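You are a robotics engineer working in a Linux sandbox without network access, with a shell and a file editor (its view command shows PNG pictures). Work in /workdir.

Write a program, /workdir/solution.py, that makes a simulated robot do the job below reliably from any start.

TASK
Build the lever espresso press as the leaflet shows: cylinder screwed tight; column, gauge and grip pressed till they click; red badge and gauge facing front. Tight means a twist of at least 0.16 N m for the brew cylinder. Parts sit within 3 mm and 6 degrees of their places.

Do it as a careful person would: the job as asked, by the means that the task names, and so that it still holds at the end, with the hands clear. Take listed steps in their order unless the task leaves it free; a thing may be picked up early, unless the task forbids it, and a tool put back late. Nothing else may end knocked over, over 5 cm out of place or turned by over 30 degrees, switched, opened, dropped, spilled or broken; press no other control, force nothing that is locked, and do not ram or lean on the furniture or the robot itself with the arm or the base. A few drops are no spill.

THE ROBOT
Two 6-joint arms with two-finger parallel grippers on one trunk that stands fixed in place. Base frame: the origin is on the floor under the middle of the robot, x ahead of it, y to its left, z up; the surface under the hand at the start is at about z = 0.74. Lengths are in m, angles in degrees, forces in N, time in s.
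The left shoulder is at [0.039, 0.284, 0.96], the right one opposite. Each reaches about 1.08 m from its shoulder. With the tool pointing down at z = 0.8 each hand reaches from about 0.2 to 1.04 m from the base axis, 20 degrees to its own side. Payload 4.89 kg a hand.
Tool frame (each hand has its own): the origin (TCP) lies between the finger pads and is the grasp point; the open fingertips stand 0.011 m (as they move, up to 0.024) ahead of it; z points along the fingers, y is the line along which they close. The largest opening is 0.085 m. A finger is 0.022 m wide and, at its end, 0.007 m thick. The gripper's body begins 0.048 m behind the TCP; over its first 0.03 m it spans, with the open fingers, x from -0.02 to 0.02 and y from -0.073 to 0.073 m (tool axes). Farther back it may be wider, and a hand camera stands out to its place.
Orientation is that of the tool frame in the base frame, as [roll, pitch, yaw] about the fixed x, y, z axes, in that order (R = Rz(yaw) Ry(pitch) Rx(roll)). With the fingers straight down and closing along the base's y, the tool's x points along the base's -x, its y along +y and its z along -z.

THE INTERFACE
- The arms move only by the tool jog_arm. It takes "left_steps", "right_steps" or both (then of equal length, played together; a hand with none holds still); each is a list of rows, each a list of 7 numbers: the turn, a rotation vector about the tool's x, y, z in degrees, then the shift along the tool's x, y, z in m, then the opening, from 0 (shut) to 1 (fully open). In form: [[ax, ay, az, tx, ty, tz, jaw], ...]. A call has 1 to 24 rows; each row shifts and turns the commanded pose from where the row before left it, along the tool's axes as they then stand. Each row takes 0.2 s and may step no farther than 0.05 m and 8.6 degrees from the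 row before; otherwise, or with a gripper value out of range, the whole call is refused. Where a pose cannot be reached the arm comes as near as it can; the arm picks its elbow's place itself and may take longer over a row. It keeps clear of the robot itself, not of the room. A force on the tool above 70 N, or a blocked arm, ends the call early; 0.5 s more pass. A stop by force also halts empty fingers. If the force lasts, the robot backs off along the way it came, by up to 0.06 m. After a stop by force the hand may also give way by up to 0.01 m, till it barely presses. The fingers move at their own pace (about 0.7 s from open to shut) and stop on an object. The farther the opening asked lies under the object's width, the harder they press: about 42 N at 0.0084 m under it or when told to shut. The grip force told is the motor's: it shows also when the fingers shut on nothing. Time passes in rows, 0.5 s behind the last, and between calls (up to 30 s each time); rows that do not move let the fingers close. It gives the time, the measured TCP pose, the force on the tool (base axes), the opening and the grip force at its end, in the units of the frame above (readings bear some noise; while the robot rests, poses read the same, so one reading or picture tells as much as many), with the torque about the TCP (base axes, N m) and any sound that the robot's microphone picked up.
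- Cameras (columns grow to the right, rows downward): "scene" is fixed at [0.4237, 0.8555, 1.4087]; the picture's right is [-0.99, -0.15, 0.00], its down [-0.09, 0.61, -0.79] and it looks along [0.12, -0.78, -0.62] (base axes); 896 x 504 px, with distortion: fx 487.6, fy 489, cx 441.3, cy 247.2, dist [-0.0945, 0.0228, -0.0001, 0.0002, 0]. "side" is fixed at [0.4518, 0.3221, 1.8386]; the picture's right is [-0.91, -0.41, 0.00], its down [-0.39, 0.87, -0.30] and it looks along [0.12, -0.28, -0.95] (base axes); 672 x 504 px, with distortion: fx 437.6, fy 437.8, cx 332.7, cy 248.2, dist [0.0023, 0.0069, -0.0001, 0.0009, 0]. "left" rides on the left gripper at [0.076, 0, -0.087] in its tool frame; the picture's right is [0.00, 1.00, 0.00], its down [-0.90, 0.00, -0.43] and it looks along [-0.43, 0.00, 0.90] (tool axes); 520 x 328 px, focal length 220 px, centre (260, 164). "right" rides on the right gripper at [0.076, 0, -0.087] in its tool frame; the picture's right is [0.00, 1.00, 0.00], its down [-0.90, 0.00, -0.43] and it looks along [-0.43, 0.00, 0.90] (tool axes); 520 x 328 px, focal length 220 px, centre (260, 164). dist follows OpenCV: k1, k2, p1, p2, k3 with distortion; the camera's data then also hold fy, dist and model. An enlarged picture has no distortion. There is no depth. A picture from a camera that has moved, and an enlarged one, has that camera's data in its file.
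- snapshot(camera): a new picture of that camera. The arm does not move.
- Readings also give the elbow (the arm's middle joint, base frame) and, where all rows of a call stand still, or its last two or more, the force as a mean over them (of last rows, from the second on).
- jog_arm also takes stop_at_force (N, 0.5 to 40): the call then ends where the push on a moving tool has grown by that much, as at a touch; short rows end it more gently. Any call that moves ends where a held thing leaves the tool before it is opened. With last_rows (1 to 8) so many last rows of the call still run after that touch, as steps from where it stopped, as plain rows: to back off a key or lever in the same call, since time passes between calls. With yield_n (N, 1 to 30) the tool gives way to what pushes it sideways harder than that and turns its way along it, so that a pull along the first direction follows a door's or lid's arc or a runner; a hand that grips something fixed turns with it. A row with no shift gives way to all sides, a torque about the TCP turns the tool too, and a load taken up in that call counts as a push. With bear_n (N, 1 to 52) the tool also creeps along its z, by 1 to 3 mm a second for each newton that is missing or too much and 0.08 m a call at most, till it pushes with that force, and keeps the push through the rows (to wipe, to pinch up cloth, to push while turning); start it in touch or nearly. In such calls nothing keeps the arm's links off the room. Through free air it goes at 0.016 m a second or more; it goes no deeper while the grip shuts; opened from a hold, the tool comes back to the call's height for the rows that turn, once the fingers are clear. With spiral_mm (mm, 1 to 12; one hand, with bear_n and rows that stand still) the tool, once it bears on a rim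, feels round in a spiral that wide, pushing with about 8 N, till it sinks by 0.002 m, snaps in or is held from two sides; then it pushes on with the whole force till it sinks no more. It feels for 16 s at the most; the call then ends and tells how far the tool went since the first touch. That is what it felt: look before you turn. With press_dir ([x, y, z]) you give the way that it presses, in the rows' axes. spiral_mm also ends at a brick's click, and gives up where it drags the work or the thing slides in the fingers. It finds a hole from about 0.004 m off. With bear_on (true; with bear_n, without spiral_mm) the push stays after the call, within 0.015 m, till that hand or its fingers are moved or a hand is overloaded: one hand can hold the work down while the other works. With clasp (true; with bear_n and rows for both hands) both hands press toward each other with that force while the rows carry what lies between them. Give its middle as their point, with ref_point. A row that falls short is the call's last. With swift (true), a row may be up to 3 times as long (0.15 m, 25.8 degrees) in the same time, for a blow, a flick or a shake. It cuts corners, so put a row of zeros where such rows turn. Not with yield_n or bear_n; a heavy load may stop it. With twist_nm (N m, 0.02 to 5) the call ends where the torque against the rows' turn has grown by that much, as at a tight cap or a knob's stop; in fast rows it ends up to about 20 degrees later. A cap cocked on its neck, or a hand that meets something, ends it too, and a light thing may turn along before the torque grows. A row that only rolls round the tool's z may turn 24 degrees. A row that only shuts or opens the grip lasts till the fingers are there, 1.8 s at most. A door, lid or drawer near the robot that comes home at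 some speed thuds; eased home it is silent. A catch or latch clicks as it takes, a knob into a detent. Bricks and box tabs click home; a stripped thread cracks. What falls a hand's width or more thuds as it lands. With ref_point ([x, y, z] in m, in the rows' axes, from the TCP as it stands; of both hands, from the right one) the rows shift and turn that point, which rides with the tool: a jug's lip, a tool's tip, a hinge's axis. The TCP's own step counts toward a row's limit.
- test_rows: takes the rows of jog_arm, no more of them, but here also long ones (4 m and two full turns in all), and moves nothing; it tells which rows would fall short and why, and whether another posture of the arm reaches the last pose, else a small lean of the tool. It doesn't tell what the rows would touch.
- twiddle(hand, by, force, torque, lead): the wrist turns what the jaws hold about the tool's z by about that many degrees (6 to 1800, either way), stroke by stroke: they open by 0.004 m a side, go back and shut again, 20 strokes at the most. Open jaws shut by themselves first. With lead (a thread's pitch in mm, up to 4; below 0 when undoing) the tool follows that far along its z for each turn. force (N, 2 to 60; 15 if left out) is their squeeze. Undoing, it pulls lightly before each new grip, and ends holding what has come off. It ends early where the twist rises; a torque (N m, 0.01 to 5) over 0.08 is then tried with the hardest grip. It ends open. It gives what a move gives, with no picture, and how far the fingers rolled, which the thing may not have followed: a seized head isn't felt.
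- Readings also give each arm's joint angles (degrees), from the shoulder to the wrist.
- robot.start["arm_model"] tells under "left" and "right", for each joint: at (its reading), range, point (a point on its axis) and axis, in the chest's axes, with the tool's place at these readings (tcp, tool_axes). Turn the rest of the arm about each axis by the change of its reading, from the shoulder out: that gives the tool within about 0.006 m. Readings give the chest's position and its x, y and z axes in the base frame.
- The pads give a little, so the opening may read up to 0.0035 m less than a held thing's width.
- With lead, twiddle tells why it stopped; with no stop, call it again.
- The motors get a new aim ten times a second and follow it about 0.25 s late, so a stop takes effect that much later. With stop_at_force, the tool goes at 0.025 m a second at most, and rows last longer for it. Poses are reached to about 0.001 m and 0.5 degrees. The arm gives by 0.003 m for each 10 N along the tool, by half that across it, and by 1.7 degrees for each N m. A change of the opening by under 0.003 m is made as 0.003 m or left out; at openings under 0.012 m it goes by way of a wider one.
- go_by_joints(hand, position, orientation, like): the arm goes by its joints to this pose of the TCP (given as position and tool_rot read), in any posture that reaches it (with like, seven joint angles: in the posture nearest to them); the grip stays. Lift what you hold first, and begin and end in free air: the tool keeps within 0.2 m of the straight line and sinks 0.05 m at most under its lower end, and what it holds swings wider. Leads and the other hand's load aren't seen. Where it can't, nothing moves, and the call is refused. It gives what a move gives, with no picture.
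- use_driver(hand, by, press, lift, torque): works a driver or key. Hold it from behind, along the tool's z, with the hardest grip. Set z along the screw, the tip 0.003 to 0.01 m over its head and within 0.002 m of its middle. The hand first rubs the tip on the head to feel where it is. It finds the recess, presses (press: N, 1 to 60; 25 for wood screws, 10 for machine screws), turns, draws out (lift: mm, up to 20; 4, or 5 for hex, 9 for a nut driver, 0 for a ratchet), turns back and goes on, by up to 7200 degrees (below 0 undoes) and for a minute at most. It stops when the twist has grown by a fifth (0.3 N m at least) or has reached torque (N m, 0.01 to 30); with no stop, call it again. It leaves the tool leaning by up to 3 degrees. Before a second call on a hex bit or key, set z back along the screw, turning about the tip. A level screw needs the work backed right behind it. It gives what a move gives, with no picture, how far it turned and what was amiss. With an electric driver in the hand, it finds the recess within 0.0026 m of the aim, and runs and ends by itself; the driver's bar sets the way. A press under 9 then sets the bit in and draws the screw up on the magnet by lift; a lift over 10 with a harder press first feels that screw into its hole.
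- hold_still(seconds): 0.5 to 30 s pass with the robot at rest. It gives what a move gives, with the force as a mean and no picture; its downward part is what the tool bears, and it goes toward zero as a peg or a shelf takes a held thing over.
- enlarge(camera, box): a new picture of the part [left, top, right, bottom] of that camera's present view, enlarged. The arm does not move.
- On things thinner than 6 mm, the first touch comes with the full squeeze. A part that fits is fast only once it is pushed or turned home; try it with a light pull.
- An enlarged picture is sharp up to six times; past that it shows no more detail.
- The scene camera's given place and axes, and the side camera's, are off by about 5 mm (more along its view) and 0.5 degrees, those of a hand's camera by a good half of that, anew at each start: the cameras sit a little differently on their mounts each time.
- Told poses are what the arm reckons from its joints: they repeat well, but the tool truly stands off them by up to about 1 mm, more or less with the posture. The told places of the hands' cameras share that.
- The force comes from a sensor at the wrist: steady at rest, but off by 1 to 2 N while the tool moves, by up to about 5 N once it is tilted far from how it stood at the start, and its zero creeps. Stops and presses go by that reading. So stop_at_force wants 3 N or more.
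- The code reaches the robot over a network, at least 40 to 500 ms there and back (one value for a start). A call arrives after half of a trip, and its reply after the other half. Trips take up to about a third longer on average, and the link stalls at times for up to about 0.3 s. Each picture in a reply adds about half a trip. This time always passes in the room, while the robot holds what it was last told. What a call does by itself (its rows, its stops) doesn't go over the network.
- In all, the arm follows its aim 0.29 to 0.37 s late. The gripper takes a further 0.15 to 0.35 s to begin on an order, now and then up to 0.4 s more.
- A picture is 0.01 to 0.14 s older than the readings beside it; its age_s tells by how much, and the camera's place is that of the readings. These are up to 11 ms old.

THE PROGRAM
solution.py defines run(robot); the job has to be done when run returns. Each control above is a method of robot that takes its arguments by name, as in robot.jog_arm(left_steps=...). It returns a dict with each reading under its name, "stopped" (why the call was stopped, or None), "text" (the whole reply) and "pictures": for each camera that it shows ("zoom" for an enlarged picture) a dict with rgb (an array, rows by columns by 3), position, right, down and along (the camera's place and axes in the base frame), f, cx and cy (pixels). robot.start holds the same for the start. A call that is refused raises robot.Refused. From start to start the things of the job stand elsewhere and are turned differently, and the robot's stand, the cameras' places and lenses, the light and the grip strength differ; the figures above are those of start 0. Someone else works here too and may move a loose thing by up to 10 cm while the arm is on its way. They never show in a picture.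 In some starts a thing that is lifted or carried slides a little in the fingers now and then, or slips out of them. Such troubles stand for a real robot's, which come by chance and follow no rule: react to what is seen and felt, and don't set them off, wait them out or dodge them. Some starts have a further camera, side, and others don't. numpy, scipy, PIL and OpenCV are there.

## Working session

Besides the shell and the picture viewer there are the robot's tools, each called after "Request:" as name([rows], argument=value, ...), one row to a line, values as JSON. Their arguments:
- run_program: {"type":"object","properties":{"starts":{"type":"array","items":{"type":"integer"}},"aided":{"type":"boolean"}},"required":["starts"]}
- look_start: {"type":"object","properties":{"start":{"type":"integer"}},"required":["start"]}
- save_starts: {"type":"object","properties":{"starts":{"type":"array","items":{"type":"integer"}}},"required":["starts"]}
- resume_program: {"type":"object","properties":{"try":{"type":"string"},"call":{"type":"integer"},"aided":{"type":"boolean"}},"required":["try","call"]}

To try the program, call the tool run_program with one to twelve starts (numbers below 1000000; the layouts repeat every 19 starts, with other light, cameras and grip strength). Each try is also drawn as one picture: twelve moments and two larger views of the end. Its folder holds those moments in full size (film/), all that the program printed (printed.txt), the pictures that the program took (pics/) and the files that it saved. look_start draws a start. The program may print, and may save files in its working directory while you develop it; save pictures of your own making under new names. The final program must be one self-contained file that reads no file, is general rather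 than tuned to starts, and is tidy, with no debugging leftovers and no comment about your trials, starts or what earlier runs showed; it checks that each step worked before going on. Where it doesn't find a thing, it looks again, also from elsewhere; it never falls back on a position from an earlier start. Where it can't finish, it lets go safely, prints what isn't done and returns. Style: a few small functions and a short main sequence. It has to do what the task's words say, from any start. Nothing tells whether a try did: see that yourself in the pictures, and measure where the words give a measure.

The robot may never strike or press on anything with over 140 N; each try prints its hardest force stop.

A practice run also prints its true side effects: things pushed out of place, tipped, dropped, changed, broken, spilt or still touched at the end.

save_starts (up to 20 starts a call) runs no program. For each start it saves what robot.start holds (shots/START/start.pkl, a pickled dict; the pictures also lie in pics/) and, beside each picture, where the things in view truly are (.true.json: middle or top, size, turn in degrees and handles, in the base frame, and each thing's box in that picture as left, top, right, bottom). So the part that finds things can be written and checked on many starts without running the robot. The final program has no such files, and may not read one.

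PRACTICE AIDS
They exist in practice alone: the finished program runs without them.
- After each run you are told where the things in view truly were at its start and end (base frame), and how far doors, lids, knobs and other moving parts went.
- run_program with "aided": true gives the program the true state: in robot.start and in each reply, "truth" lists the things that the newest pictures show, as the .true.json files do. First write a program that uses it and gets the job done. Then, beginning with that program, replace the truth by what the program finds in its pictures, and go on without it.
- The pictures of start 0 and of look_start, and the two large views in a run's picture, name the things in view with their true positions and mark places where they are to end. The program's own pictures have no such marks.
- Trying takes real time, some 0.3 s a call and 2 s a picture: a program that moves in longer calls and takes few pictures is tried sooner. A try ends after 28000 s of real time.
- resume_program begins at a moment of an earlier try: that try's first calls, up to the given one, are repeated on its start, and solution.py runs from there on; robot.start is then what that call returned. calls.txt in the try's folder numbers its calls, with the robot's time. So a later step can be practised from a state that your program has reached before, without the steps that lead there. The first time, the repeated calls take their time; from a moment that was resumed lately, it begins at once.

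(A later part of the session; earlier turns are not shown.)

```bash
cd /workdir; cat src/f_plan.py src/g_look.py
```

```text
# ---------------------------------------------------------------- how each part is held and where it goes

# The part that it sits on, its pose there and the way that it goes in (its own axes); then, in mm before its place:
# where it meets the rim, where it counts as slid in, and where the fingers have to let go of it.
Seat = namedtuple('Seat', 'on pose way depth short drop', defaults=(2, 0))
SEATS = {
    'pan': Seat('foot', shift(0, -17.5, 18), -Z, 5),
    'grate': Seat('pan', shift(0, 0, 11), -Z, 5, 3.2, 2),
    'beaker': Seat('grate', shift(0, 0, 9), -Z, 0),
    'column': Seat('foot', shift(0, 57.5, 18), -Z, 32, 5),
    'arm': Seat('column', shift(0, -75, 94), -Z, 116),
    'basket': Seat('arm', shift(0, 0, -8), -Z, 22, 7, 5),
    'plate': Seat('basket', shift(0, 0, 26), -Z, 5, 3.2, 2),
    'cylinder': Seat('arm', shift(0, 0, 14.5), -Z, 12, 6),
    'sleeve': Seat('cylinder', shift(0, 0, 17), -Z, 39),
    'piston': Seat('cylinder', shift(0, 0, 13.3), -Z, 42.5, 4),
    'gauge': Seat('arm', shift(56, 0, 12), -Z, 8, 4),
    'lever': Seat('column', shift(z=197.6) @ turn(X, 91.5) @ shift(z=-9.5), -Y, 22),
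    'pin': Seat('column', shift(30.5, 0, 197.8) @ turn(Y, -90), Z, 28),
    'grip': Seat('lever', shift(0, 0, 119.5), -Z, 39, 7),
}
ORDER = ['foot', *SEATS]
# A point between the pads (mm), the closing axis, the width there, how far the fingertips reach past the point,
# the turns of the fingers about the closing axis away from the part's -z (degrees), and a cost.
AROUND, SLIGHT, SIDEWAYS = range(-180, 180, 15), (0, -15, 15), range(0, 91, 15)
FLATWISE = [side * a for side in (-1, 1) for a in range(60, 121, 15)]
HOLDS = {
    'foot': [((0, 57.5, 36), Y, 42.4, 13, SLIGHT, 0), ((0, 57.5, 36), X, 46.4, 13, SLIGHT, 0.5)],
    'pan': [((0, y, 11), X, 56, 4, SLIGHT, abs(y) / 40) for y in (0, -15, 15)] + [((0, 0, 11), Y, 80, 4, SLIGHT, 2)],
    'grate': [((0, y, 7), X, 56, past, SLIGHT, abs(y) / 40 + 3.5 - past) for y in (0, -19, 19, -28, 28) for past in (3.5, 2)]
             + [((x, 0, 7), Y, 79.7, 3, SLIGHT, 2) for x in (0, -15, 15)],
    'beaker': [((0, 0, 37), X, 51.5, 11, SIDEWAYS, 0)],
    'column': [((0, 0, 115), axis, width, 10, AROUND, 0) for axis, width in ((X, 30), (Y, 26))]
              + [((0, 0, z), X, 30, 10, range(-120, 121, 15), abs(z - 100) / 100) for z in (60, 140, 172)]
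              + [((0, 0, 172), Y, 26, 10, range(-45, 46, 15), 0.7)],
    'arm': [((0, 75 + 8 * s, 26), X, 42.3, 7, (-30 * s, -45 * s, -60 * s), 0) for s in (-1, 1)]
           + [((0, 75, 26), X, 42.3, 7, SLIGHT, 1)]
           + [((0, 0, 12), np.array([0.755, s * 0.656, 0]), 65, 9, SLIGHT, 8) for s in (-1, 1)],
    'basket': [((0, 0, 27), X, 49.4, 3.5, (0, 15), 0), ((0, 0, 25), X, 49.4, 6, SIDEWAYS[2:], 0)],
    'plate': [((0, 0, 7), X, 47.2, past, (0, 15, 30), 3.5 - past) for past in (3.5, 2)],
    'cylinder': [((0, 0, 42), X, 51.2, 12, SIDEWAYS, 0)],
    'sleeve': [((0, 0, 18), X, 59, 10, SIDEWAYS, 0)],
    'piston': [((0, 0, 54), X, 14.8, 9, SIDEWAYS, 0), ((0, 0, 30), X, 14.8, 7, range(60, 121, 15), 0)],
    'gauge': [((0, 0, 38), turn(Y, a)[:3, 0], 40.2, past, FLATWISE, abs(a) / 60 + (6 - past) / 8)
              for a in (0, -20, 20, -40, 40) for past in (6, -2)] + [((0, 0, 40), Y, 18, 10, range(-30, 31, 15), 0)],
    'lever': [((0, 0, z), X, 11.6, 5, (-90, -105, -75), abs(z - 58) / 100) for z in (58, 108)],
    'pin': [((0, 0, 3.5), X, 17.7, past, (90,), 3.5 - past) for past in (3.5, 2)],
    'grip': [((0, 0, 40), X, 25.8, 7, (90, 75, 105), 0)],
}
# Holds for a part that has come to lie wrong side up or hard by something; mostly the other hand then takes over.
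ANYWAY, OVERHEAD = range(0, 181, 15), range(120, 241, 15)
SPARE_HOLDS = {
    'pan': [((0, y, z), X, 56, 2, range(-180, 180, 30), 0) for y in (0, -28, 28) for z in (5, 11)]
           + [((x, 0, z), Y, 80, 2, range(-180, 180, 30), 1) for x in (-15, 15) for z in (5, 11)],
    'grate': [((0, y, 1), X, 48.2, past, OVERHEAD, 2.5 - past) for y in (0, -24, 24) for past in (2.5, 0)]
             + [((0, y, 7), X, 56, 1, (-30, 30), 0) for y in (-28, 28)] + [((0, 0, 1), Y, 71, 2.5, (180,), 1)],
    'beaker': [((0, 0, 26), X, 52, 6, ANYWAY, 0), ((12, 0, 25), Z, 50.3, 4, (0,), 1)],
    'column': [((0, 0, z), axis, width, past, AROUND, 0) for z, past in ((25, 8), (165, 8), (115, 2))
               for axis, width in ((X, 30), (Y, 26))],
    'arm': [((0, 75, 10), X, 42.3, 7, OVERHEAD, 0), ((0, 75, 25), Y, 38.4, 7, AROUND, 0),
            ((0, 75, 17), Z, 34, 7, AROUND, 1)],
    'basket': [((0, 0, 10), X, 41.2, 6, ANYWAY, 0), ((12, 0, 15.5), Z, 31, 4, (0,), 1)],
    'plate': [((0, 0, 1), X, 33.4, past, OVERHEAD[:5], 2.5 - past) for past in (2.5, 0)],
    'cylinder': [((0, 0, 9), X, 57.4, 6, ANYWAY, 0), ((16, 0, 28), Z, 56, 4, (0,), 1)],
    'sleeve': [((0, 0, 15), X, 59, 4, ANYWAY, 0), ((20, 0, 15), Z, 30, 4, (0,), 1)],
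    'piston': [((0, 0, 6.5), X, 38.2, 4, ANYWAY, 0), ((0, 0, 54), X, 14.8, 2, ANYWAY, 0),
               ((0, 0, 32.5), Z, 65, 3, (0,), 1)],
    'gauge': [((0, 0, 38), turn(Y, a)[:3, 0], 40.2, 0, range(-135, 136, 45), 0) for a in (0, -30, 30, -55, 55)]
             + [((0, 0, 38), Y, 18, 4, AROUND, 0)],
    'lever': [((0, 0, z), axis, width, 2, range(45, 136, 15), 0) for z in (15, 58, 105)
              for axis, width in ((X, 11.6), (Y, 19.2))],
    'pin': [((0, 0, 8), X, 17.7, 3, ANYWAY, 0), ((0, 0, 33), X, 6, 3, ANYWAY[:9], 0), ((0, 0, 21.7), Z, 43.4, 3, (0,), 1)],
    'grip': [((0, 0, z), X, 25.8, 4, ANYWAY, 0) for z in (14, 62)] + [((0, 0, 39.7), Z, 79.4, 5, (0,), 1)],
}
SPREAD = 10  # mm by which the fingers open wider than a part


class Hold:
    """The tool's pose in a part's frame, and the opening (mm)."""

    def __init__(self, T, width, cost=0):
        self.pose, self.width, self.cost = T, width, cost


@lru_cache(None)
def holds(name):
    """The holds at which only the pads touch a part."""
    found = []
    for table, extra in ((HOLDS, 0), (SPARE_HOLDS, 8)):
        for point, closing, width, past, turns, cost in table.get(name, ()):
            hand, straight = gripper(round(width + 4)), -X if closing is Z else unit(closing * closing[2] - Z)
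            for degrees, sign in product(turns, (1, -1)):
                z = apply(turn(closing, degrees), straight)
                G = frame((point + z * (past - fingertip(width))) * MM, sign * closing, z)
                if distances(apply(inv(G), SHAPES[name].hull), hand.frames, hand.sizes).min() > 1.2 * MM:
                    found.append(Hold(G, width, cost + extra))
    return found


def seat_of(where, name):
    return where[SEATS[name].on] @ SEATS[name].pose


def short_of(seat, name, distance):
    """A part's pose this far (mm) before its seat."""
    return seat @ shift(*-SEATS[name].way * distance)


def middle_of(where, name):
    return apply(where[name], SHAPES[name].middle)


def built_before(name):
    return ORDER[:ORDER.index(name)]


def nearest_seat(where, name):
    """The seat of a part, turned about its own axis as the part is, as far as that makes no difference."""
    seat, T = seat_of(where, name), where[name]
    if name in ROUND:
        return frame(seat[:3, 3], T[:3, 1], seat[:3, 2])
    return min((seat @ S for S in symmetries(name)), key=lambda P: gap(P, T)[1])


def left_to_go(where, name):
    """How far (mm) a part still is from its seat, along the way that it goes in."""
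    return apply(inv(where[name]), nearest_seat(where, name)[:3, 3]) @ SEATS[name].way / MM


def in_place(where, name, short=0):
    """Whether a part sits in its place, or at most this far (mm) before it."""
    if name == 'foot':
        distance, degrees = gap(where[name], foot_place(where))
        return distance < 0.02 and degrees < 5
    seat = short_of(seat_of(where, name), name, np.clip(left_to_go(where, name), 0, short))
    distance, degrees = offset(name, where[name], seat)
    return distance < 2.5 * MM and degrees < 4.5


def mouth(where, name):
    """The point where a part meets its seat."""
    lead = {'arm': (0, 60, 0), 'lever': (0, -9, 25), 'pin': (0, 0, 44)}.get(name, (0, 0, 0))
    return apply(short_of(seat_of(where, name), name, SEATS[name].depth), np.array(lead) * MM)


def landing(where, name):
    """Where a part is likely to be once it has fallen."""
    if name in SEATS and norm((where[name] - seat_of(where, name))[:2, 3]) < 0.01:
        return nearest_seat(where, name)
    return pose(Z * (BOARD - apply(where[name], SHAPES[name].hull)[:, 2].min())) @ where[name]


def strain(side, tool):
    """The cost of a posture: upright, near and with the wrist unwound is best."""
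    wrist, corners, ok = solve_arm(side, tool)
    lean, stretch = angle(tool[:3, 2], -Z), norm(corners[-1] - corners[0])
    return (lean / 50) ** 2 + (wrist[3] / 5) ** 2 + 5 * max(stretch - 0.7, 0) if ok and lean < 95 else np.inf


class Site:
    """A place where one hand takes a part from or puts it into; tells the best way for each hold."""

    def __init__(self, hand, name, T, seated=False):
        self.side, self.name, self.T, self.seated = hand.side, name, T, seated
        things = {other: P for other, P in hand.where.items() if other != name}
        self.blocks = blocks_of(things)
        floors = self.blocks[1][:, :2].min(1) > 0.12
        self.loose = (self.blocks[0] - floors[:, None, None] * (shift(z=4) - np.eye(4)), self.blocks[1])
        self.ways, self.best = lru_cache(None)(self.ways), lru_cache(None)(self.best)

    def ways(self, hold):
        """The tool's poses that have the part here in this hold, with their costs, the cheapest first."""
        tools = [self.T @ S @ hold.pose for S in symmetries(self.name)]
        return sorted(((strain(self.side, T) + hold.cost / 2, T) for T in tools), key=lambda way: way[0])

    def crowding(self, tool, width):
        stations = [(tool @ shift(z=-back), min(width + SPREAD, 85)) for back in (0, 15, 40)]
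        if self.seated:
            stations.append((short_of(self.T, self.name, SEATS[self.name].depth + 20) @ inv(self.T) @ tool, width))
        if clearance(self.side, tool, width, self.blocks) < 0.3 * MM:
            return np.inf
        room = min(clearance(self.side, T, jaw, self.loose) for T, jaw in stations) / MM
        return max(6 - room, 0) ** 2 * (0.02 if self.seated else 0.08) if room > 0.3 else np.inf

    def best(self, hold):
        """The cost and the tool's pose of the best way that is free."""
        return cheapest(self.ways(hold), lambda tool: self.crowding(tool, hold.width))


def meeting(giver, name, a, b):
    """The cost, and the tools' poses, of passing a part from hold a of this hand to hold b of the other."""
    own = gripper(round(a.width + SPREAD))
    blocks, hull = (a.pose @ own.frames, own.sizes), gripper(round(b.width + SPREAD)).hull
    room, grasp = max(((least_distance(apply(S @ b.pose, hull), blocks), S @ b.pose) for S in symmetries(name, 4)),
                      key=lambda option: option[0])
    if room < 2.5 * MM:
        return np.inf, None
    wrists = [apply(G, -0.24 * Z) for G in (a.pose, grasp)]
    across, middle = unit(wrists[0] - wrists[1]) * giver.side, (a.pose + grasp)[:3, 3] / 2
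    up = sum(wrists) / 2 - middle + a.pose[:3, 0] * MM
    pair, front = inv(frame(middle, across, up - across * (up @ across))), giver.where['table'][0, 3] - 0.4
    options = []
    for x, y, z, yaw, pitch in product((0, 0.1), (0.2, 0.05, -0.1), (0.85, 0.93, 1.03), (0, -30, 30), (0, -30)):
        T = pose((max(front + 0.1, 0.45) + x, y, z)) @ turn(Z, yaw) @ turn(Y, pitch) @ pair
        options.append((strain(giver.side, T @ a.pose) + strain(-giver.side, T @ grasp) + 3 * (z - 0.85), T))
    things = blocks_of({other: P for other, P in giver.where.items() if other != name})
    load = [apply(inv(a.pose), SHAPES[name].hull)]

    def hindrance(T):
        free = (clearance(giver.side, T @ a.pose, a.width, things, load) > 0.03
                and clearance(-giver.side, T @ grasp, b.width, things) > 0.03
                and all(clearance(-giver.side, T @ grasp @ shift(z=-back), b.width,
                                  arm_blocks(giver.side, T @ a.pose, a.width)) > 2 * MM for back in (0, 45)))
        return 0 if free else np.inf
    cost, T = cheapest(options, hindrance)
    return cost / 4 + 0.02 * max(10 - room / MM, 0) ** 2, None if T is None else (T @ a.pose, T @ grasp)


# One hand's share in moving a part: its hold, and the tool's poses where it takes the part and where it leaves it.
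Leg = namedtuple('Leg', 'hand hold start end')


def plan(hands, name, goal, seated, start=None):
    """The legs of the easiest way to move a part: by one hand, else passed from hand to hand. None if there is none.

    Without a start, the part is taken as it lies or is held now.
    """
    target, passes = {hand: Site(hand, name, goal, seated) for hand in hands}, {}
    source = {hand: Site(hand, name, hand.where[name] if start is None else start) for hand in hands}
    held = [(hand, Hold(inv(hand.grasp), hand.width)) for hand in hands if hand.held and start is None]
    options = []
    for giver, a in held or product(hands, holds(name)):
        for taker, b in [(giver, a), *product([giver.other], holds(name))]:
            least = (0 if held else source[giver].ways(a)[0][0]) + target[taker].ways(b)[0][0]
            options.append((least + 4 * (taker is not giver), (giver, a, taker, b)))

    def surcharge(option):
        giver, a, taker, b = option
        cost = 0 if held else source[giver].best(a)[0] - source[giver].ways(a)[0][0]
        if cost < np.inf:
            cost += target[taker].best(b)[0] - target[taker].ways(b)[0][0]
        if cost < np.inf and giver is not taker:
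            extra, passes[option] = meeting(giver, name, a, b) if len(passes) < 400 else (np.inf, None)
            cost += extra
        return cost
    option = cheapest(options, surcharge)[1]
    if not option:
        return None
    giver, a, taker, b = option
    first, last = giver.tool if held else source[giver].best(a)[1], target[taker].best(b)[1]
    if giver is taker:
        return [Leg(giver, a, first, last)]
    return [Leg(giver, a, first, passes[option][0]), Leg(taker, b, passes[option][1], last)]


def drop_off(where, name):
    """Where the fingers are to let go of a part."""
    return short_of(seat_of(where, name), name, SEATS[name].drop) if name in SEATS else foot_place(where)


def foot_place(where):
    """A free place between the boards where the foot's front faces the robot."""
    front, y = where['table'][0, 3] - 0.4, np.mean([where[board][1, 3] for board in BOARDS])
    x = np.clip(0.55, front + 0.12, front + 0.25)
    blocks = blocks_of({name: T for name, T in where.items() if name not in ('foot', 'table')})
    options = [(np.hypot(dx, 2 * dy), pose((x + dx, y + dy, TABLE)) @ turn(Z, -90))
               for dx, dy in product(np.arange(front + 0.11 - x, 0.3, 0.015), np.arange(-0.06, 0.061, 0.015))]

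    def crowding(T):
        room = least_distance(apply(T, SHAPES['foot'].hull), blocks)
        return 5 * max(0.04 - room, 0) if room > 5 * MM else 10 - room
    return cheapest(options, crowding)[1]


def free_places(where, name):
    """Poses in which a part would lie flat on the table or a board, with room round it; the handiest first."""
    shape, middle = SHAPES[name], middle_of(where, name)
    edges = np.vstack([apply(T, SHAPES[other].points) for other, T in where.items() if other in SHAPES and other != name])
    spots = apply(where['table'], np.mgrid[-0.45:0.45:0.02, -0.4 + shape.radius + 0.04:0.1:0.02, :1].reshape(3, -1).T)
    room = KDTree(edges[:, :2]).query(spots[:, :2])[0] - shape.radius
    costs = (norm(spots - middle, axis=1) + np.abs(spots[:, 0] - 0.55) + 2 * np.maximum(np.abs(spots[:, 1]) - 0.25, 0)
             + 10 * np.maximum(0.05 - room, 0) + 99 * (room < 0.008) + 99 * (np.abs(spots[:, 1] - where['foot'][1, 3]) < 0.11))
    now = max(RESTS[name], key=lambda axis: where[name][2, :3] @ axis)
    for _ in range(3):
        spot = spots[costs.argmin()]
        costs += 99 * (norm(spots - spot, axis=1) < 0.12)
        on_board = any((np.abs(apply(inv(where[board]), spot)[:2]) < (0.13, 0.14)).all() for board in BOARDS)
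        for up in RESTS[name][:1] + [now] * (now is not RESTS[name][0]):
            for yaw in [0] if name in ROUND and abs(up[2]) == 1 else range(0, 360, 45):
                yield pose(spot * (1, 1, 0)) @ turn(Z, yaw) @ resting(name, up, BOARD if on_board else TABLE)


def room_between(where, points, name):
    return distances(points, where[name] @ SHAPES[name].frames, SHAPES[name].sizes).min()


def in_the_way(where, name):
    """The loose parts that would be lifted along with this one, or that lie where it is to go."""
    poses = [shift(z=h) @ where[name] for h in (8, 16, 24)] + [drop_off(where, name)]
    points = np.vstack([apply(T, SHAPES[name].hull) for T in poses])
    return [other for other in ORDER[ORDER.index(name) + 1:] if room_between(where, points, other) < -3 * MM]


# ---------------------------------------------------------------- looking round

def survey(hands):
    """Pictures of the whole table from above."""
    views = []
    for hand in hands[::-1]:
        hand.park()
    for hand, lanes in zip(hands, ((0.42, 0.15), (-0.35, -0.1))):
        stops = [(x, y, ahead) for y, order in zip(lanes, (1, -1))
                 for x, ahead in ((0.3, 0.1), (0.5, 0.1), (0.7, 0.1), (0.7, 0.3))[::order]]
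        for x, y, ahead in stops:
            eye = np.array([x, y, 1.18])
            hand.slide(aim(eye, eye + (ahead, 0, -0.44)), still=2)
            views.append(View(hand.robot.enlarge(camera=hand.name, box=[87, 20, 433, 238])['pictures']['zoom'], hand))
        hand.park()
        pixels = np.vstack([view.rgb.reshape(-1, 3)[::50] for view in views if view.hand is hand])
        hand.table_colour = np.median(np.log(pixels + 4.0), 0)
    return views


def calibrate(hands, views):
    """Learns how the cameras truly sit on the hands, by looking at the foot with the wrists turned in three ways."""
    where, close = hands[0].where, []
    for hand in hands:
        for up, distance, count in ((Y, 0.22, 1), (X, 0.36, 2), (-Y, 0.22, 1)):
            close += look(hand, middle_of(where, 'foot'), 0.11, count, distance, ups=(up,))
        hand.park()
    fit(views + close, where, [[name] for name in ('foot', *BOARDS)], (16, 10, 6, 3, 2, 1), FLAT, (0.6, 4), True)


def explore(hands):
    """Finds everything on the table, with a closer look at what did not show well."""
    where, views = hands[0].where, survey(hands)
    find_furniture(views, where)
    calibrate(hands, views)
    doubtful = find_parts(views, where, list(RESTS)[1:])
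    LOG(f'doubtful {doubtful}')  #D
    for name in doubtful:
        locate(hands, name, 'foot')


def views_of(hands, centre, radius, count, distance=0.3):
    """Views of a place by the nearer of the empty hands, and by the other where that one does not get there."""
    views = []
    for hand in sorted(hands, key=lambda hand: abs(centre[1] - 0.3 * hand.side)):
        if len(views) < count and not hand.held:
            if not hand.other.held:
                hand.other.park()
            views += look(hand, centre, radius, count - len(views), distance)
    return views


def inspect(hands, name):
    """Looks for a part close to where it is thought to be. Tells whether it showed."""
    where = hands[0].where
    before = where[name]
    views = views_of(hands, middle_of(where, name), SHAPES[name].radius + 0.012, 3 if name in ('pin', 'grip') else 2)
    share, colours = find_near(views, where, name) if views else (0, 0)
    LOG(f'inspect {share:.2f} {colours:.2f}', views, [name], before)  #D
    if share < 0.5:
        where[name] = before
    return share >= 0.5


def locate(hands, name, step):
    """Finds a part where it was seen last, else round there, else anywhere among the parts left at this step."""
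    where = hands[0].where
    centre = middle_of(where, name) * (1, 1, 0) + Z * BOARD
    if inspect(hands, name):
        return
    for radius in (0.17, None, 0.25, None):
        views = views_of(hands, centre, radius, 3, 0.38) if radius else survey(hands)
        loose = [other for other in RESTS if other == name or (not radius and other in ORDER[ORDER.index(step) + 1:])]
        if views:
            find_parts(views, where, loose)
            LOG('wide', views, [name])  #D
            if inspect(hands, name):
                return
    raise Trouble(f'the {name} was not found')


def locate_press(hands, step):
    """Finds the foot anew; what has been built before this step has moved with it."""
    where = hands[0].where
    before = where['foot']
    try:
        locate(hands, 'foot', step)
    except Trouble:
        where['foot'] = before
        raise
    where.update({name: where['foot'] @ inv(before) @ where[name] for name in built_before(step)[1:]})


def regard(hand):
    """Measures anew how the held part sits in the fingers."""
    where, name = hand.where, hand.held
    before, centre, radius = where[name], middle_of(where, name), SHAPES[name].radius + 0.02
    views = look(hand.other, centre, radius, 2, 0.3, (70, 58, 45)) + [shoot(hand, centre, radius)]
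    starts = [hand.tool @ shift(z=z) @ turn(Y, a) @ hand.grasp for z in (0, 10) for a in range(-45, 46, 15)]
    best_fit(views, where, name, starts)
    share = polish(views, where, name)[0]
    LOG(f'regard {share:.2f}', views, [name], before)  #D
    if share < 0.45:
        where[name] = before
    hand.grasp = inv(hand.tool) @ where[name]


def fit_both(views, where, name, reaches):
    """Fits a part and what has been built before it, which can only slide on the table."""
    doubts = [(3, 3, 3, 3, 3, 3), (0.01, 0.01, 0.3, 0.5, 0.5, 0.02)]
    return fit(views, where, [[name], built_before(name)], reaches, doubts, (0.15, 0.5))[0]
```

```bash
cd /workdir; cat src/h_act.py src/i_main.py dev/dbg.py dev/lib.py dev/sub.py dev/drops.py dev/plan.py
```

```text
# ---------------------------------------------------------------- handling

def close_in(hand, name, hold, tool, helpers=()):
    """Comes up to a part, looks at it once more and takes hold of it."""
    where = hand.where
    hand.set_jaw(hold.width + SPREAD)
    hand.go(tool @ shift(z=-40), still=2)
    before, views = where[name], [shoot(h, tool[:3, 3], 0.045) for h in (hand, *helpers)]
    share = fit(views, where, [[name]], (4, 2, 1), (1, 1, 1, 1.5, 1.5, 1.5))[0][0]
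    LOG(f'pre-grasp {share:.2f}', views, [name], before)  #D
    if share < 0.4:
        where[name] = before
        raise Trouble(f'the {name} is not where it was')
    tool = where[name] @ inv(before) @ tool
    hand.slide(tool @ shift(z=-32))
    if not hand.slide(tool, step=0.006, stop_at_force=6, still=1)['stopped']:
        hand.settle(tool, 0.6 * MM)
    elif gap(hand.tool, tool)[0] > 3 * MM:
        raise Trouble(f'the fingers met something on their way to the {name}')
    else:  #D
        LOG(f'touched {gap(hand.tool, tool)}')  #D
    hand.set_jaw(0)
    LOG(f'width {hand.width:.1f} of {hold.width} force {hand.force}')  #D
    if not -4.5 < hand.width - hold.width < 2:
        raise Trouble(f'the fingers missed the {name}')
    hand.held, hand.grasp, hand.girth = name, inv(tool) @ where[name], hand.width


def lift(hand):
    """Draws the held part off its seat if it is there, else raises it off the table."""
    where, name = hand.where, hand.held
    if name in SEATS and offset(name, where[name], seat_of(where, name))[0] < (SEATS[name].depth + 15) * MM:
        way = seat_of(where, name)[:3, :3] @ SEATS[name].way
        hand.slide(pose(way * (left_to_go(where, name) - SEATS[name].depth - 20) * MM) @ hand.tool, step=0.005)
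    elif apply(where[name], SHAPES[name].hull)[:, 2].min() < BOARD + 0.03:
        hand.slide(shift(z=30) @ hand.tool, step=0.01)


def let_go(hand):
    """Opens the fingers, if they are shut on anything, and draws back."""
    hand.held = None
    if hand.jaw == 0 and hand.width > 2:
        hand.set_jaw(hand.width + SPREAD + 2)
    hand.slide(hand.tool @ shift(z=-40), step=0.015)


def fetch(legs, name):
    """Picks a part up, and passes it on where the plan says so. Returns the last leg."""
    LOG('plan ' + ' '.join(f'{l.hand.name}({angle((l.hand.tool if l.start is None else l.start)[:3,2],-Z):.0f},{angle(l.end[:3,2],-Z):.0f})' for l in legs))  #D
    hand, hold, start, end = legs[0]
    hand.other.park()
    if not hand.held:
        close_in(hand, name, hold, start)
        lift(hand)
    for leg in legs[1:]:
        hand.go(end)
        close_in(leg.hand, name, leg.hold, leg.start, [hand])
        let_go(hand)
        hand.park()
    return legs[-1]


def set_down(leg):
    leg.hand.go(shift(z=15) @ leg.end)
    leg.hand.slide(shift(z=-6) @ leg.end, step=0.005, stop_at_force=12 if leg.hand.held == 'foot' else 5)
    let_go(leg.hand)


def find(hands, name, step):
    """Brings what is known of a part up to date, whether it lies loose or is in a hand."""
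    for hand in hands:
        if hand.held == name:
            return regard(hand)
    locate(hands, name, step)


def put_aside(hands, name, onward=False):
    """Lays a part on a free place; with `onward`, on one from which it can be taken to its seat."""
    where = hands[0].where
    for place in free_places(where, name):
        legs = plan(hands, name, shift(z=3) @ place, False)
        if legs and (not onward or plan(hands, name, drop_off(where, name), name in SEATS, place)):
            set_down(fetch(legs, name))
            return True
    return False


def clear_away(hands, name, step):
    find(hands, name, step)
    if not put_aside(hands, name):
        raise Trouble(f'the {name} is in the way')


def take(hands, name):
    """Gets a part into a hand, held so that it can go to its place. Makes room first where that is needed."""
    where = hands[0].where
    for _ in range(4):
        if legs := plan(hands, name, drop_off(where, name), name in SEATS):
            return fetch(legs, name)
        if not put_aside(hands, name, onward=True):
            if any(hand.held for hand in hands) or name == ORDER[-1]:
                break
            points = apply(where[name], SHAPES[name].hull)
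            neighbour = min(ORDER[ORDER.index(name) + 1:], key=lambda other: room_between(where, points, other))
            persist(clear_away, hands, neighbour, name)
        find(hands, name, name)
    raise Trouble(f'no way to handle the {name}')


def draw_back(hands):
    for hand in sorted(hands, key=lambda hand: bool(hand.held)):
        with suppress(Trouble):
            if hand.held:
                lift(hand)
            elif hand.jaw < hand.width - 2 or -0.5 < clearance(hand.side, hand.tool, hand.width, hand.obstacles()) < 0.012:
                let_go(hand)


def persist(job, hands, name, step, tries=8):
    """Does a job with a part; after trouble the hands draw back, and it begins anew from what is seen then."""
    for attempt in range(tries):
        try:
            if attempt:
                draw_back(hands)
            if attempt and step != 'foot':
                locate_press(hands, step)
            return job(hands, name, step)
        except Trouble as trouble:
            print(f'Trouble: {trouble}.')
    raise Trouble(f'gave up on the {name}')


# ---------------------------------------------------------------- putting parts in

def line_up(hand, name, end):
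    """Brings the held part just before its seat, by what both cameras show of the two."""
    where, seat, watcher = hand.where, SEATS[name], hand.other
    hand.go(short_of(end @ hand.grasp, name, seat.depth + 20 - seat.drop) @ inv(hand.grasp), still=2)
    reserved = [arm_blocks(hand.side, end @ shift(z=-back), hand.width) for back in (0, 40)]
    stand(watcher, mouth(where, name), 0.05, 0.24, (70, 58), reserved=reserved)
    for reaches in ((6, 3, 1.5, 0.8), (2, 1, 0.6), (2, 1, 0.6)):
        views = [shoot(hand, mouth(where, name), 0.06), shoot(watcher, mouth(where, name), 0.045)]
        before = dict(where)
        shares = fit_both(views, where, name, reaches)
        LOG(f'line up {shares}', views, [name, *built_before(name)], before[name])  #D
        if min(shares) < 0.4:
            where.update(before)
            raise Trouble(f'the {name} or its seat is not where it should be')
        hand.grasp = inv(hand.tool) @ where[name]
        end = short_of(nearest_seat(where, name), name, seat.drop) @ inv(hand.grasp)
        if clearance(hand.side, end, hand.width, hand.obstacles()) < -1.5 * MM:
            raise Trouble(f'the {name} has slid too far in the fingers')
        goal = short_of(nearest_seat(where, name), name, seat.depth + 4) @ inv(hand.grasp)
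        done = gap(hand.tool, goal)[0] < 2 * MM
        hand.slide(goal, step=0.01, still=2)
        hand.settle(goal)
        if done:
            return


def insert(hand, name):
    """Slides the held part in, slowly at both ends; where it catches on the rim, feels for the hole."""
    where, seat = hand.where, SEATS[name]
    way, end = seat_of(where, name)[:3, :3] @ seat.way, seat.drop or -2
    for stop, step in ((max(seat.depth - 5, end), 1), (seat.short + 4, 4), (end, 1)):
        distance = left_to_go(where, name) - stop
        if distance > 1:
            reply = hand.slide(pose(way * distance * MM) @ hand.tool, step * MM, stop_at_force=3 + step / 2, still=1)
            LOG(f'advance left {left_to_go(where, name):.1f} {hand.force}', text=reply)  #D
            if reply['stopped'] and left_to_go(where, name) > seat.short:
                reply = hand.jog([], still=4, bear_n=5, spiral_mm=3, press_dir=(way @ hand.tool[:3, :3]).tolist())
                LOG(f'spiral left {left_to_go(where, name):.1f} {hand.force}', text=reply)  #D
            elif reply['stopped']:
                return
            if reply['stopped'] and left_to_go(where, name) > max(stop + 3, seat.short):
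                break
    if left_to_go(where, name) > seat.short:
        raise Trouble(f'the {name} did not go in')


def bear_down(hand):
    """Presses downward, harder and harder, till it clicks."""
    for force in (15, 28, 40, 50):
        if not hand.clicked:
            reply = hand.jog([], still=4, bear_n=force, press_dir=(-Z @ hand.tool[:3, :3]).tolist())
            LOG(f'bear {force} z {hand.tool[2, 3] / MM:.1f} force {hand.force}', text=reply)  #D


def easiest(hand, poses, jaw=0):
    """The easiest of these poses that are free for a hand."""
    blocks = hand.obstacles()
    tool = cheapest([(strain(hand.side, T), T) for T in poses],
                    lambda T: 0 if clearance(hand.side, T, jaw, blocks) > 1.5 * MM else np.inf)[1]
    if tool is None:
        raise Trouble(f'no room for the {hand.name} hand')
    return tool


def press_column(hand):
    """Presses on the fork with shut fingers."""
    hand.other.park()
    top = hand.where['column'] @ shift(z=210 + 4 + fingertip(0))
    tool = easiest(hand, [top @ turn(Z, a) @ DOWN for a in (0, 180)])
    hand.go(shift(z=15) @ tool)
    hand.set_jaw(0)
    hand.slide(tool, still=1)
    hand.settle(tool, 0.7 * MM)
    hand.slide(shift(z=-8) @ tool, step=0.004, stop_at_force=4)
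    bear_down(hand)
    let_go(hand)


def stroke(hand, middle, degrees, step, torque):
    """Takes the cylinder anew and turns it clockwise about the middle pose. Tells whether the twist rose so much."""
    start = middle @ turn(Z, -degrees / 2)
    hand.set_jaw(62)
    hand.slide(start, step=0.015, still=1)
    hand.settle(start, 0.6 * MM)
    hand.set_jaw(0)
    if abs(hand.width - 50) > 4:
        raise Trouble('the fingers missed the cylinder')
    m0 = hand.moment  #D
    reply = hand.jog([hand.tool @ turn(Z, a) for a in np.arange(step, degrees + 0.1, step)], bear_n=4, twist_nm=torque)
    LOG(f'stroke {gap(start, hand.tool)[1]:.0f} z {hand.tool[2, 3] / MM:.1f} force {hand.force} moment {m0} {hand.moment}', text=reply)  #D
    return 'torque' in (reply['stopped'] or '')


def screw(hand):
    """Turns the cylinder briskly till it meets its gasket, then slowly till it is tight."""
    hand.other.park()
    top = seat_of(hand.where, 'cylinder') @ shift(z=31 + fingertip(51))
    middle = easiest(hand, [top @ turn(Z, a) @ DOWN for a in (90, -90)], 62)
    hand.set_jaw(62)
    hand.go(middle @ shift(z=-40) @ turn(Z, -45))
    if not (any(stroke(hand, middle, 90, 5, 0.1) for _ in range(14))
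            and any(stroke(hand, middle, 36, 1.5, 0.25) for _ in range(4))):
        raise Trouble('the cylinder did not come tight')
    let_go(hand)


def move_both(hands, shifts):
    """Shifts both hands at once (base frame, m)."""
    reply = hands[0].robot.jog_arm(**{hand.name + '_steps': hand.rows([pose(by) @ hand.tool], 1)
                                      for hand, by in zip(hands, shifts)})
    for hand in hands:
        hand.read(reply)


def braces(where):
    """The tool's poses with its shut fingertips just behind the column's top."""
    tips = where['column'] @ shift(0, 12.8 + 11 + 4, 190)
    return [tips @ turn(Y, roll) @ turn(X, -lean) @ turn(Z, spin) @ shift(z=fingertip(0)) @ DOWN
            for roll, lean, spin in product((0, -20, 20, -35, 35), (0, 10, 20, 30), (90, -90))]


def squeeze_grip(hand):
    """Presses the grip on till it clicks, while the other hand backs the column with its shut fingers."""
    where, other = hand.where, hand.other
    tool, way = easiest(other, braces(where)), -where['lever'][:3, 2]
    other.set_jaw(0)
    other.go(pose(way * 15 * MM) @ tool)
    other.slide(tool, still=1)
    other.slide(pose(-way * 6 * MM) @ tool, step=MM, stop_at_force=2)
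    free = hand.force
    for _ in range(24):
        if not hand.clicked and (free - hand.force) @ way < 52:
            move_both((hand, other), (way * MM, -way * MM))
            LOG(f'squeeze left {left_to_go(where, "grip"):.1f} {hand.force} {other.force}')  #D
    move_both((hand, other), [h.force @ way * way * 0.15 * MM for h in (hand, other)])
    LOG(f'relax {hand.force} {other.force}')  #D
    other.slide(pose(way * 20 * MM) @ other.tool, step=0.005)


def check(hand, name):
    """Looks whether the part that this hand has let go of sits in its place."""
    where = hand.where
    where[name] = nearest_seat(where, name)
    centre, radius = middle_of(where, name), SHAPES[name].radius + 0.02
    views = [shoot(hand, centre, radius), *look(hand.other, centre, radius, 1, 0.24, (70, 58, 45))]
    shares = fit_both(views, where, name, (5, 3, 1.5, 0.8))
    LOG(f'check {shares}', views, [name, *built_before(name)], nearest_seat(where, name))  #D
    if shares[0] < 0.4 or not in_place(where, name):
        raise Trouble(f'the {name} does not sit right')
    if name == 'column':
        where[name] = seat_of(where, name)


def bring(hands, name):
    """Takes a part and puts it into its place."""
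    leg = take(hands, name)
    if name == 'foot':
        set_down(leg)
        return locate(hands, name, name)
    line_up(leg.hand, name, leg.end)
    insert(leg.hand, name)
    if name == 'gauge':
        bear_down(leg.hand)
    if name == 'grip':
        squeeze_grip(leg.hand)
    let_go(leg.hand)


def assemble(hands, name, step):
    """Does what is left to do of one step of the leaflet, and makes sure of it."""
    where = hands[0].where
    find(hands, name, step)
    for other in in_the_way(where, name):
        persist(clear_away, hands, other, name)
        find(hands, name, name)
    unpressed = name in ('gauge', 'grip') and not any(hand.clicked for hand in hands)
    if unpressed or any(hand.held for hand in hands) or not in_place(where, name, {'column': 5, 'cylinder': 6}.get(name, 0)):
        bring(hands, name)
    nearest = min(hands, key=lambda hand: norm(hand.tool[:3, 3] - middle_of(where, name)))
    if name == 'column' and not any(hand.clicked for hand in hands):
        press_column(nearest)
    if name == 'cylinder':
        screw(nearest)
    if name in ('column', 'gauge', 'grip') and not any(hand.clicked for hand in hands):
        raise Trouble(f'the {name} has not clicked')
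    if name != 'foot':
        check(nearest, name)


# ---------------------------------------------------------------- the job

def clear_off(hands):
    """Puts down what is still held, and takes the hands away."""
    draw_back(hands)
    for hand in hands:
        with suppress(Trouble):
            if hand.held and not put_aside(hands, hand.held):
                hand.slide(pose(Z * (TABLE - hand.tool[2, 3])) @ hand.tool, step=0.01, stop_at_force=8)
                let_go(hand)
    for hand in hands:
        with suppress(Trouble):
            hand.park()


def run(robot):
    robot = Spy(robot)  #D
    where, steps = {}, list(ORDER)
    hands = Hand(robot, 'left', where), Hand(robot, 'right', where)
    hands[0].other, hands[1].other = hands[::-1]
    try:
        if BLOB: steps = resume(hands)  #D
        else:  #D
            explore(hands); report(hands)  #D
        #F explore(hands)
        while steps:
            for hand in hands:
                hand.clicked = False
            save(hands, steps[0])  #D
            persist(assemble, hands, steps[0], steps[0])
            del steps[0]
            if steps and steps[0] == UNTIL: break  #D
        print('The press is built.')
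    except (Trouble, robot.Refused) as trouble:
        traceback.print_exc()  #D
        print(f'Stopped: {trouble}. Not done: {", ".join(steps)}.')
    except Exception: traceback.print_exc()  #D
    dump(robot)  #D
    clear_off(hands)


# ---- dev helpers
import pickle, time, os, traceback
np.set_printoptions(suppress=True,precision=2,linewidth=180)
TRUE={'foot':'press foot','pan':'drip pan','grate':'drip grate','beaker':'enamel beaker','column':'column','arm':'brew arm','basket':'press basket','plate':'shower plate','cylinder':'brew cylinder','sleeve':'heat sleeve','piston':'piston','gauge':'pressure gauge','lever':'lever','pin':'hinge pin','grip':'lever grip','frame board':'frame board','lever board':'lever board','leaflet':'press leaflet'}
NAME={v:k for k,v in TRUE.items()}
def from_truth(n,t):
    R=turn(Z,t['yaw'])@turn(X,t['tilt'])
    return pose(np.array(t['centre'])-R[:3,:3]@SHAPES[n].middle,R[:3,:3])
class Spy:
    """records pictures + truth"""
    me=None
    def __init__(s,robot):
        s.robot=robot; s.start=robot.start; s.Refused=robot.Refused; s.truth={}; s.log=[]; s.state={}; s.tag='explore'; s.calls=0; s.scenes=[]; s.note(robot.start); Spy.me=s
    def note(s,r):
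        for t in r.get('truth') or []:
            if t['name'] in NAME: s.truth[NAME[t['name']]]=t
        s.state.update({k:v for k,v in r.items() if k.startswith(('left_','right_','clock'))})
    def __getattr__(s,name):
        def call(**kw):
            s.calls+=1
            r=getattr(s.robot,name)(**kw); s.note(r)
            if name in('enlarge','snapshot'):
                s.log=s.log[-1:]; s.log.append(dict(tag=s.tag,hand=kw['camera'],picture=list(r['pictures'].values())[0],state=dict(s.state),truth={NAME[t['name']]:t for t in r.get('truth') or [] if t['name'] in NAME}))
            else:
                said=[l for l in r['text'].split('\n') if not l.startswith(('left_','right_','clock','chest')) and 'joints allow' not in l]
                if any(w in l for l in said for w in('sound','click','thud','crack','heard')): print(f'   [{s.calls}] SOUND',[l[:150] for l in said if 'heard' in l])
            return r
        return call
def draw(view, where, names, scale=1, gamma=0.75):
    im = cv2.resize((255 * (view.rgb / 255.) ** gamma).astype(np.uint8), None, fx=scale, fy=scale, interpolation=cv2.INTER_CUBIC)
    if names:
        uv = (view.pixels(apply(inv(view.camera), visible_edges(view, where, names)[:, :3])) + 0.5) * scale - 0.5
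        for u, v in uv:
            if abs(u) < 5000 and abs(v) < 5000: cv2.circle(im, (int(u * 16), int(v * 16)), 12, (255, 0, 255), -1, cv2.LINE_AA, 4)
    return im
def LOG(msg,views=(),names=(),before=None,text=None):
    s=Spy.me
    if s is None: return
    if views:
        where=views[0].hand.where; n=names[0]
        s.scenes.append(dict(tag=s.tag,msg=msg,call=s.calls,names=list(names),where=dict(where),truth=dict(s.truth),views=[dict(hand=v.hand.name,rgb=v.rgb,f=v.f,centre=v.centre,told=v.told,mount=v.hand.mount,grippers=[(g.width,T) for g,T in v.grippers],table_colour=v.hand.table_colour) for v in views]))
        if before is not None:
            D=inv(before)@where[n]
            msg+=f' moved {apply(D,SHAPES[n].middle)*1000-SHAPES[n].middle*1000} {Rotation.from_matrix(D[:3,:3]).as_rotvec(degrees=True)}'
        if n in s.truth and s.log and n in s.log[-1]['truth']: msg+=f' vs truth {np.round((apply(where[n],SHAPES[n].middle)-s.truth[n]["centre"])*1000,1)} tilt {s.truth[n]["tilt"]}'
        cv2.imwrite(f'v{s.calls:04d}_{s.tag}_{msg.split()[0]}.jpg',np.hstack([draw(v,where,[m for m in names if m in where]) for v in views[:3]])[...,::-1])
    if text: msg+=' '+' | '.join(l.split('; the commanded')[0].replace('the force on the tool changed by as much as was asked','force') for l in text['text'].split('\n') if l and not l.startswith(('left_','right_','clock','chest')) and 'joints allow' not in l)[:200]
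    print(f'[{s.calls}] {s.tag}: {msg}',flush=True)
def two_hands(robot):
    where={}
    L,R=Hand(robot,'left',where),Hand(robot,'right',where); L.other,R.other=R,L
    return where,L,R
def replay(log):
    class Rb: start=log[0]['state']
    where,L,R=two_hands(Rb); views=[]
    for e in log:
        L.read(e['state']); R.read(e['state'])
        v=View(e['picture'],L if e['hand']=='left' else R); v.tag=e['tag']; v.truth=e['truth']; views.append(v)
    return where,L,R,views
KEEP=('jaw','mount','held','grasp','girth','table_colour','tool','width','force')
def save(hands,label):
    s=Spy.me; s.tag=label; pickle.dump((s.calls,hands[0].where,[{k:getattr(h,k) for k in KEEP} for h in hands],s.state,s.truth),open(f'state_{label}.pkl','wb'))
    print(f'[{s.calls}] == {label} clock {s.state["clock"]:.0f} cpu {time.process_time():.0f}',flush=True)
def resume(hands):
    import base64
    robot=Spy.me; calls,w,hs,state,truth=pickle.loads(base64.b64decode(BLOB)); robot.calls=calls; robot.state=dict(state); robot.truth=truth
    hands[0].where.update(w)
    for h,d in zip(hands,hs): h.__dict__.update(d)
    return ORDER[ORDER.index(FROM):]
def report(hands):
    where=hands[0].where
    for n,t in Spy.me.truth.items():
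        if n in SHAPES and norm(middle_of(where,n)[:2]-t['centre'][:2])>.012: print('WRONG',n,middle_of(where,n),t['centre'])
def dump(robot):
    for sc in robot.scenes:
        for v in sc['views']: v['rgb']=cv2.imencode('.png',v['rgb'])[1]
    pickle.dump(robot.scenes,open('scenes.pkl','wb')); robot.scenes=[]
    print(f'[{robot.calls}] == end clock {robot.state["clock"]:.0f} cpu {time.process_time():.0f}')
UNTIL=None
_g=gripper
@lru_cache(None)
def gripper(width):
    g=_g(width); g.width=width; return g
class Cam: pass
def scene_views(sc):
    out=[]; cams={}
    for d in sc['views']:
        c=cams.setdefault(d['hand'],Cam()); c.name=d['hand']; c.mount=d['mount']; c.table_colour=d['table_colour']; c.other=c; c.width=85; c.tool=np.eye(4)
        v=View(dict(rgb=d['rgb'] if d['rgb'].ndim==3 else cv2.imdecode(d['rgb'],1),f=d['f'],cx=d['centre'][0]+.5,cy=d['centre'][1]+.5,position=d['told'][:3,3],down=d['told'][:3,1],along=d['told'][:3,2]),c)
        v.grippers=[(gripper(w),T) for w,T in d['grippers']]; out.append(v)
    return out
import sys,glob,os
sys.path.insert(0,'dev')
from mont import mont
exec(''.join(open(f).read() for f in sorted(glob.glob('src/*.py')))+open('dev/dbg.py').read())
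np.set_printoptions(suppress=True,precision=2,linewidth=180)
def raw(run):
    truth,log=pickle.load(open(f'{run}/data.pkl','rb'))
    where,L,R,views=replay(log)
    for h in(L,R): h.table_colour=np.median(np.log(np.vstack([v.rgb.reshape(-1,3)[::50] for v in views if v.hand is h and v.tag=='survey'])+4.),0).astype(np.float32)
    return truth,where,L,R,views
def load(run):
    truth,where,L,R,views=raw(run)
    w,L.mount,R.mount=pickle.load(open('dev/gt.pkl','rb'))[run]; where.update(w)
    return truth,where,L,R,views
num=lambda r:int(r.split('start')[1])
RUNS=sorted([*glob.glob('runs/021_*'),*glob.glob('runs/022_*'),'runs/010_start1'],key=lambda r:num(r)%19)
def ortho(views,z=TABLE,low=(0.1,-0.85),high=(1.3,0.8),cell=0.003):
    size=np.rint(np.subtract(high,low)/cell).astype(int); acc=np.zeros((*size,4))
    cells=np.dstack([*(np.indices(size)*cell+np.array(low)[:,None,None]),np.full(size,z)])
    for v in views:
        uv=v.pixels(apply(inv(v.camera),cells)).astype(np.float32); m=v.inside(uv,5)[...,None]
        acc+=np.dstack([cv2.remap(v.rgb,uv,None,cv2.INTER_LINEAR),np.ones(size)])*m
    return (acc[...,:3]/np.maximum(acc[...,3:],1)).astype(np.uint8)[::-1,::-1]
def scene(run,call):
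    """hands and views as they stood at the last logged scene up to this call"""
    sc=[s for s in pickle.load(open(f'runs/{run}/scenes.pkl','rb')) if s['call']<=call][-1]
    class Rb: start=pickle.load(open('shots/1/start.pkl','rb'))
    where,L,R=two_hands(Rb); where.update(sc['where']); d=sc['views'][-1]; h=L if d['hand']=='left' else R
    for hand,(w,T) in zip((h,h.other),d['grippers']): hand.tool,hand.width=T,w
    return sc,where,L,R
def rooms(hand,tool,jaw):
    out={n:clearance(hand.side,tool,jaw,blocks_of({n:T})) for n,T in hand.where.items() if n!=hand.held}
    out['other']=clearance(hand.side,tool,jaw,arm_blocks(hand.other.side,hand.other.tool,hand.other.width))
    return ' '.join(f'{n}:{r*1000:.1f}' for n,r in sorted(out.items(),key=lambda a:a[1])[:3])
def sub(path, old, new, count=1):
    s=open(path).read()
    assert old in s, (path, old)
    open(path,'w').write(s.replace(old,new,count))
def between(path, a, b, new):
    s=open(path).read(); i=s.index(a); j=s.index(b,i) if b else len(s)
    open(path,'w').write(s[:i]+new+s[j:])
# planning for parts dropped at random along their way
exec(open('dev/lib.py').read())
seed=int(sys.argv[1]); rng=np.random.default_rng(seed); names=sys.argv[3:] or ORDER[1:]
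GT=pickle.load(open('dev/gt.pkl','rb'))
class Rb: start=pickle.load(open('shots/1/start.pkl','rb'))
say=lambda p:(''.join(f"{l.hand.name[0]}({angle(l.start[:3,2],-Z):.0f},{angle(l.end[:3,2],-Z):.0f})" for l in p) if p else 'NONE')
def dropped(name,rng):
    where,L,R=two_hands(Rb); where.update(GT[RUNS[rng.integers(19)]][0]); L.tool,R.tool=L.home,R.home
    for n in ORDER[:ORDER.index(name)]: where[n]=seat_of(where,n) if n!='foot' else foot_place(where)
    a,b=middle_of(where,name),apply(seat_of(where,name),SHAPES[name].middle)
    blocks=blocks_of({n:T for n,T in where.items() if n!=name})
    while True:
        k=rng.integers(len(RESTS[name])); p=a+(b-a)*rng.uniform(0.3,1)+rng.normal(0,.03,3)
        for h in(TABLE,BOARD,TABLE+.018):
            T=pose(p*(1,1,0))@turn(Z,rng.uniform(0,360))@resting(name,RESTS[name][k],h); hull=apply(T,SHAPES[name].hull)
            if least_distance(hull,blocks)>-.0005 and (h==TABLE or distances(np.array([[*p[:2],h]]),*blocks).min()<.001):
                where[name]=T; return where,L,R,k,h
if __name__=='__main__':
  for name in names:
    for i in range(int(sys.argv[2])):
        key=seed*1000+ORDER.index(name)*50+i
        where,L,R,k,h=dropped(name,np.random.default_rng(key)); t0=time.time(); goal=drop_off(where,name)
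        p=plan((L,R),name,goal,True); out=say(p)
        if not p:
            for P in free_places(where,name):
                b=plan((L,R),name,goal,True,P); a=b and plan((L,R),name,shift(z=3)@P,False)
                if a: out=f'via {say(a)} {say(b)}'; break
                if time.time()-t0>60: out='NONE (time)'; break
        print(name,key,RESTS[name][k].astype(int),f'h{(h-TABLE)*1000:.0f}',np.round(apply(inv(where['foot']),middle_of(where,name))[:2]*1000),out,f'{time.time()-t0:.0f}s',flush=True)
exec(open('dev/lib.py').read())
only=[int(a) for a in sys.argv[2:]]
say=lambda p:(''.join(f"{l.hand.name[0]}({angle(l.start[:3,2],-Z):.0f},{angle(l.end[:3,2],-Z):.0f})" for l in p) if p else 'NONE')
for run in RUNS[int(sys.argv[1])::2] if not only else [r for r in RUNS if num(r) in only]:
    truth,where,L,R,views=load(run); out=[]; del views
    for name in ORDER:
        t0=time.time(); goal=drop_off(where,name)
        if in_the_way(where,name): out.append(f'{name} under {in_the_way(where,name)}')
        p=plan((L,R),name,goal,name!='foot')
        if not p or len(p)>1 and name!='gauge' or angle(p[0].start[:3,2],-Z)>20 and name!='arm' or time.time()-t0>6: out.append(f"{name[:4]}:"+say(p)+(f"[{time.time()-t0:.0f}s]" if time.time()-t0>6 else ''))
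        if not p:
            t0=time.time()
            for P in free_places(where,name):
                a=plan((L,R),name,shift(z=3)@P,False); b=a and plan((L,R),name,goal,True,P)
                if b: out.append(f'via{P[:2,3]} {say(a)} {say(b)} [{time.time()-t0:.0f}s]'); break
        where[name]=seat_of(where,name) if name!='foot' else goal
    print(num(run),*out,flush=True)
```

```bash
cd /workdir; grep -h "LOST\|Trouble" runs/02[34]*/printed.txt | cut -c1-220 | uniq -c | head -30; cat dev/t.py | head -40; grep "==" runs/024_start3/printed.txt
```

```text
      1 Trouble: the beaker is not where it was.
      8 Trouble: no free way for the left hand.
      1     raise Trouble(f'gave up on the {name}')
      1 <run_path>.Trouble: gave up on the column
      1 Trouble: no room for the left hand.
      1 Trouble: no room for the right hand.
      8 Trouble: no room for the left hand.
      1     raise Trouble(f'gave up on the {name}')
      1 <run_path>.Trouble: gave up on the grip
      1 [645] lever: LOST at [ 0.71 -0.15  0.8 ] width 0.0 stopped in row 1 (right hand): the held thing left the tool
      1 Trouble: the lever slipped out of the fingers.
      1 Trouble: the basket is not where it was.
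      2 Trouble: the pin did not go in.
      1 Trouble: the grip did not go in.
      1 [551] piston: LOST at [ 0.62 -0.14  0.98] width 0.0 heard: thud | stopped in row 6 (right hand): the held thing left the tool
      1 Trouble: the piston slipped out of the fingers.
      8 Trouble: the lever is in the way.
      1 Trouble: gave up on the lever.
      8 Trouble: the lever is in the way.
      1 Trouble: gave up on the lever.
      8 Trouble: the lever is in the way.
      1 Trouble: gave up on the lever.
      8 Trouble: the lever is in the way.
      1 Trouble: gave up on the lever.
      8 Trouble: the lever is in the way.
      1 Trouble: gave up on the lever.
      8 Trouble: the lever is in the way.
      1 Trouble: gave up on the lever.
      8 Trouble: the lever is in the way.
      1 Trouble: gave up on the lever.
exec(open('dev/lib.py').read())
disc=np.array([(x,0,z) for x,z in product(np.arange(-17,17.1,0.7),repeat=2) if np.hypot(x,z)<17])
def marks(view,where):
    out=[]
    grey=view.image.mean(2); size=int(2.5*MM*view.f/norm(view.camera[:3,3]-where['gauge'][:3,3]))|1
    dark=cv2.morphologyEx(grey,cv2.MORPH_BLACKHAT,np.ones((max(size,5),)*2))/grey
    for side in(-1,1):
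        p=apply(inv(view.camera)@where['gauge'],(disc+(0,9.1*side,38))*MM); uv=view.pixels(p)
        seen=view.inside(uv)&in_sight(p,view.triangles(where))
        u,v=np.rint(uv[seen]).astype(int).T; ok=view.unblocked[v,u]>0; u,v=u[ok],v[ok]
        facing=-side*where['gauge'][:3,1]@unit(apply(where['gauge'],(0,0,.038))-view.camera[:3,3])
        if len(u)>100: out.append(f"{'dial' if side<0 else 'back'} n{len(u)} f{facing:.2f} {np.percentile(dark[v,u],95)*100:.1f}")
    return out
for run in sorted(glob.glob('runs/0[12]*/scenes.pkl')):
    scs=[s for s in pickle.load(open(run,'rb')) if s['names'][0]=='gauge']
    if scs: print(run[5:-11],' | '.join(sc['msg'][:4]+' '+o for sc in scs for v in scene_views(sc) for o in marks(v,sc['where'])))
o=[]
for run in RUNS:
    truth,where,L,R,views=load(run)
    o+=[m for v in views if v.tag.endswith('gauge') for m in marks(v,where)]
print(sorted(o,key=lambda s:-float(s.split()[-1]))[:8],len(o))
[57] == foot clock 113 cpu 49
[80] == pan clock 186 cpu 56
[119] == grate clock 256 cpu 60
[156] == beaker clock 319 cpu 67
[196] == column clock 384 cpu 71
[258] == arm clock 518 cpu 86
[299] == basket clock 598 cpu 92
[342] == plate clock 670 cpu 98
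[402] == cylinder clock 778 cpu 107
[498] == sleeve clock 980 cpu 115
[542] == piston clock 1056 cpu 123
[582] == gauge clock 1144 cpu 130
[637] == lever clock 1268 cpu 145
[678] == pin clock 1341 cpu 153
[717] == grip clock 1413 cpu 161
[774] == end clock 1524 cpu 171
```

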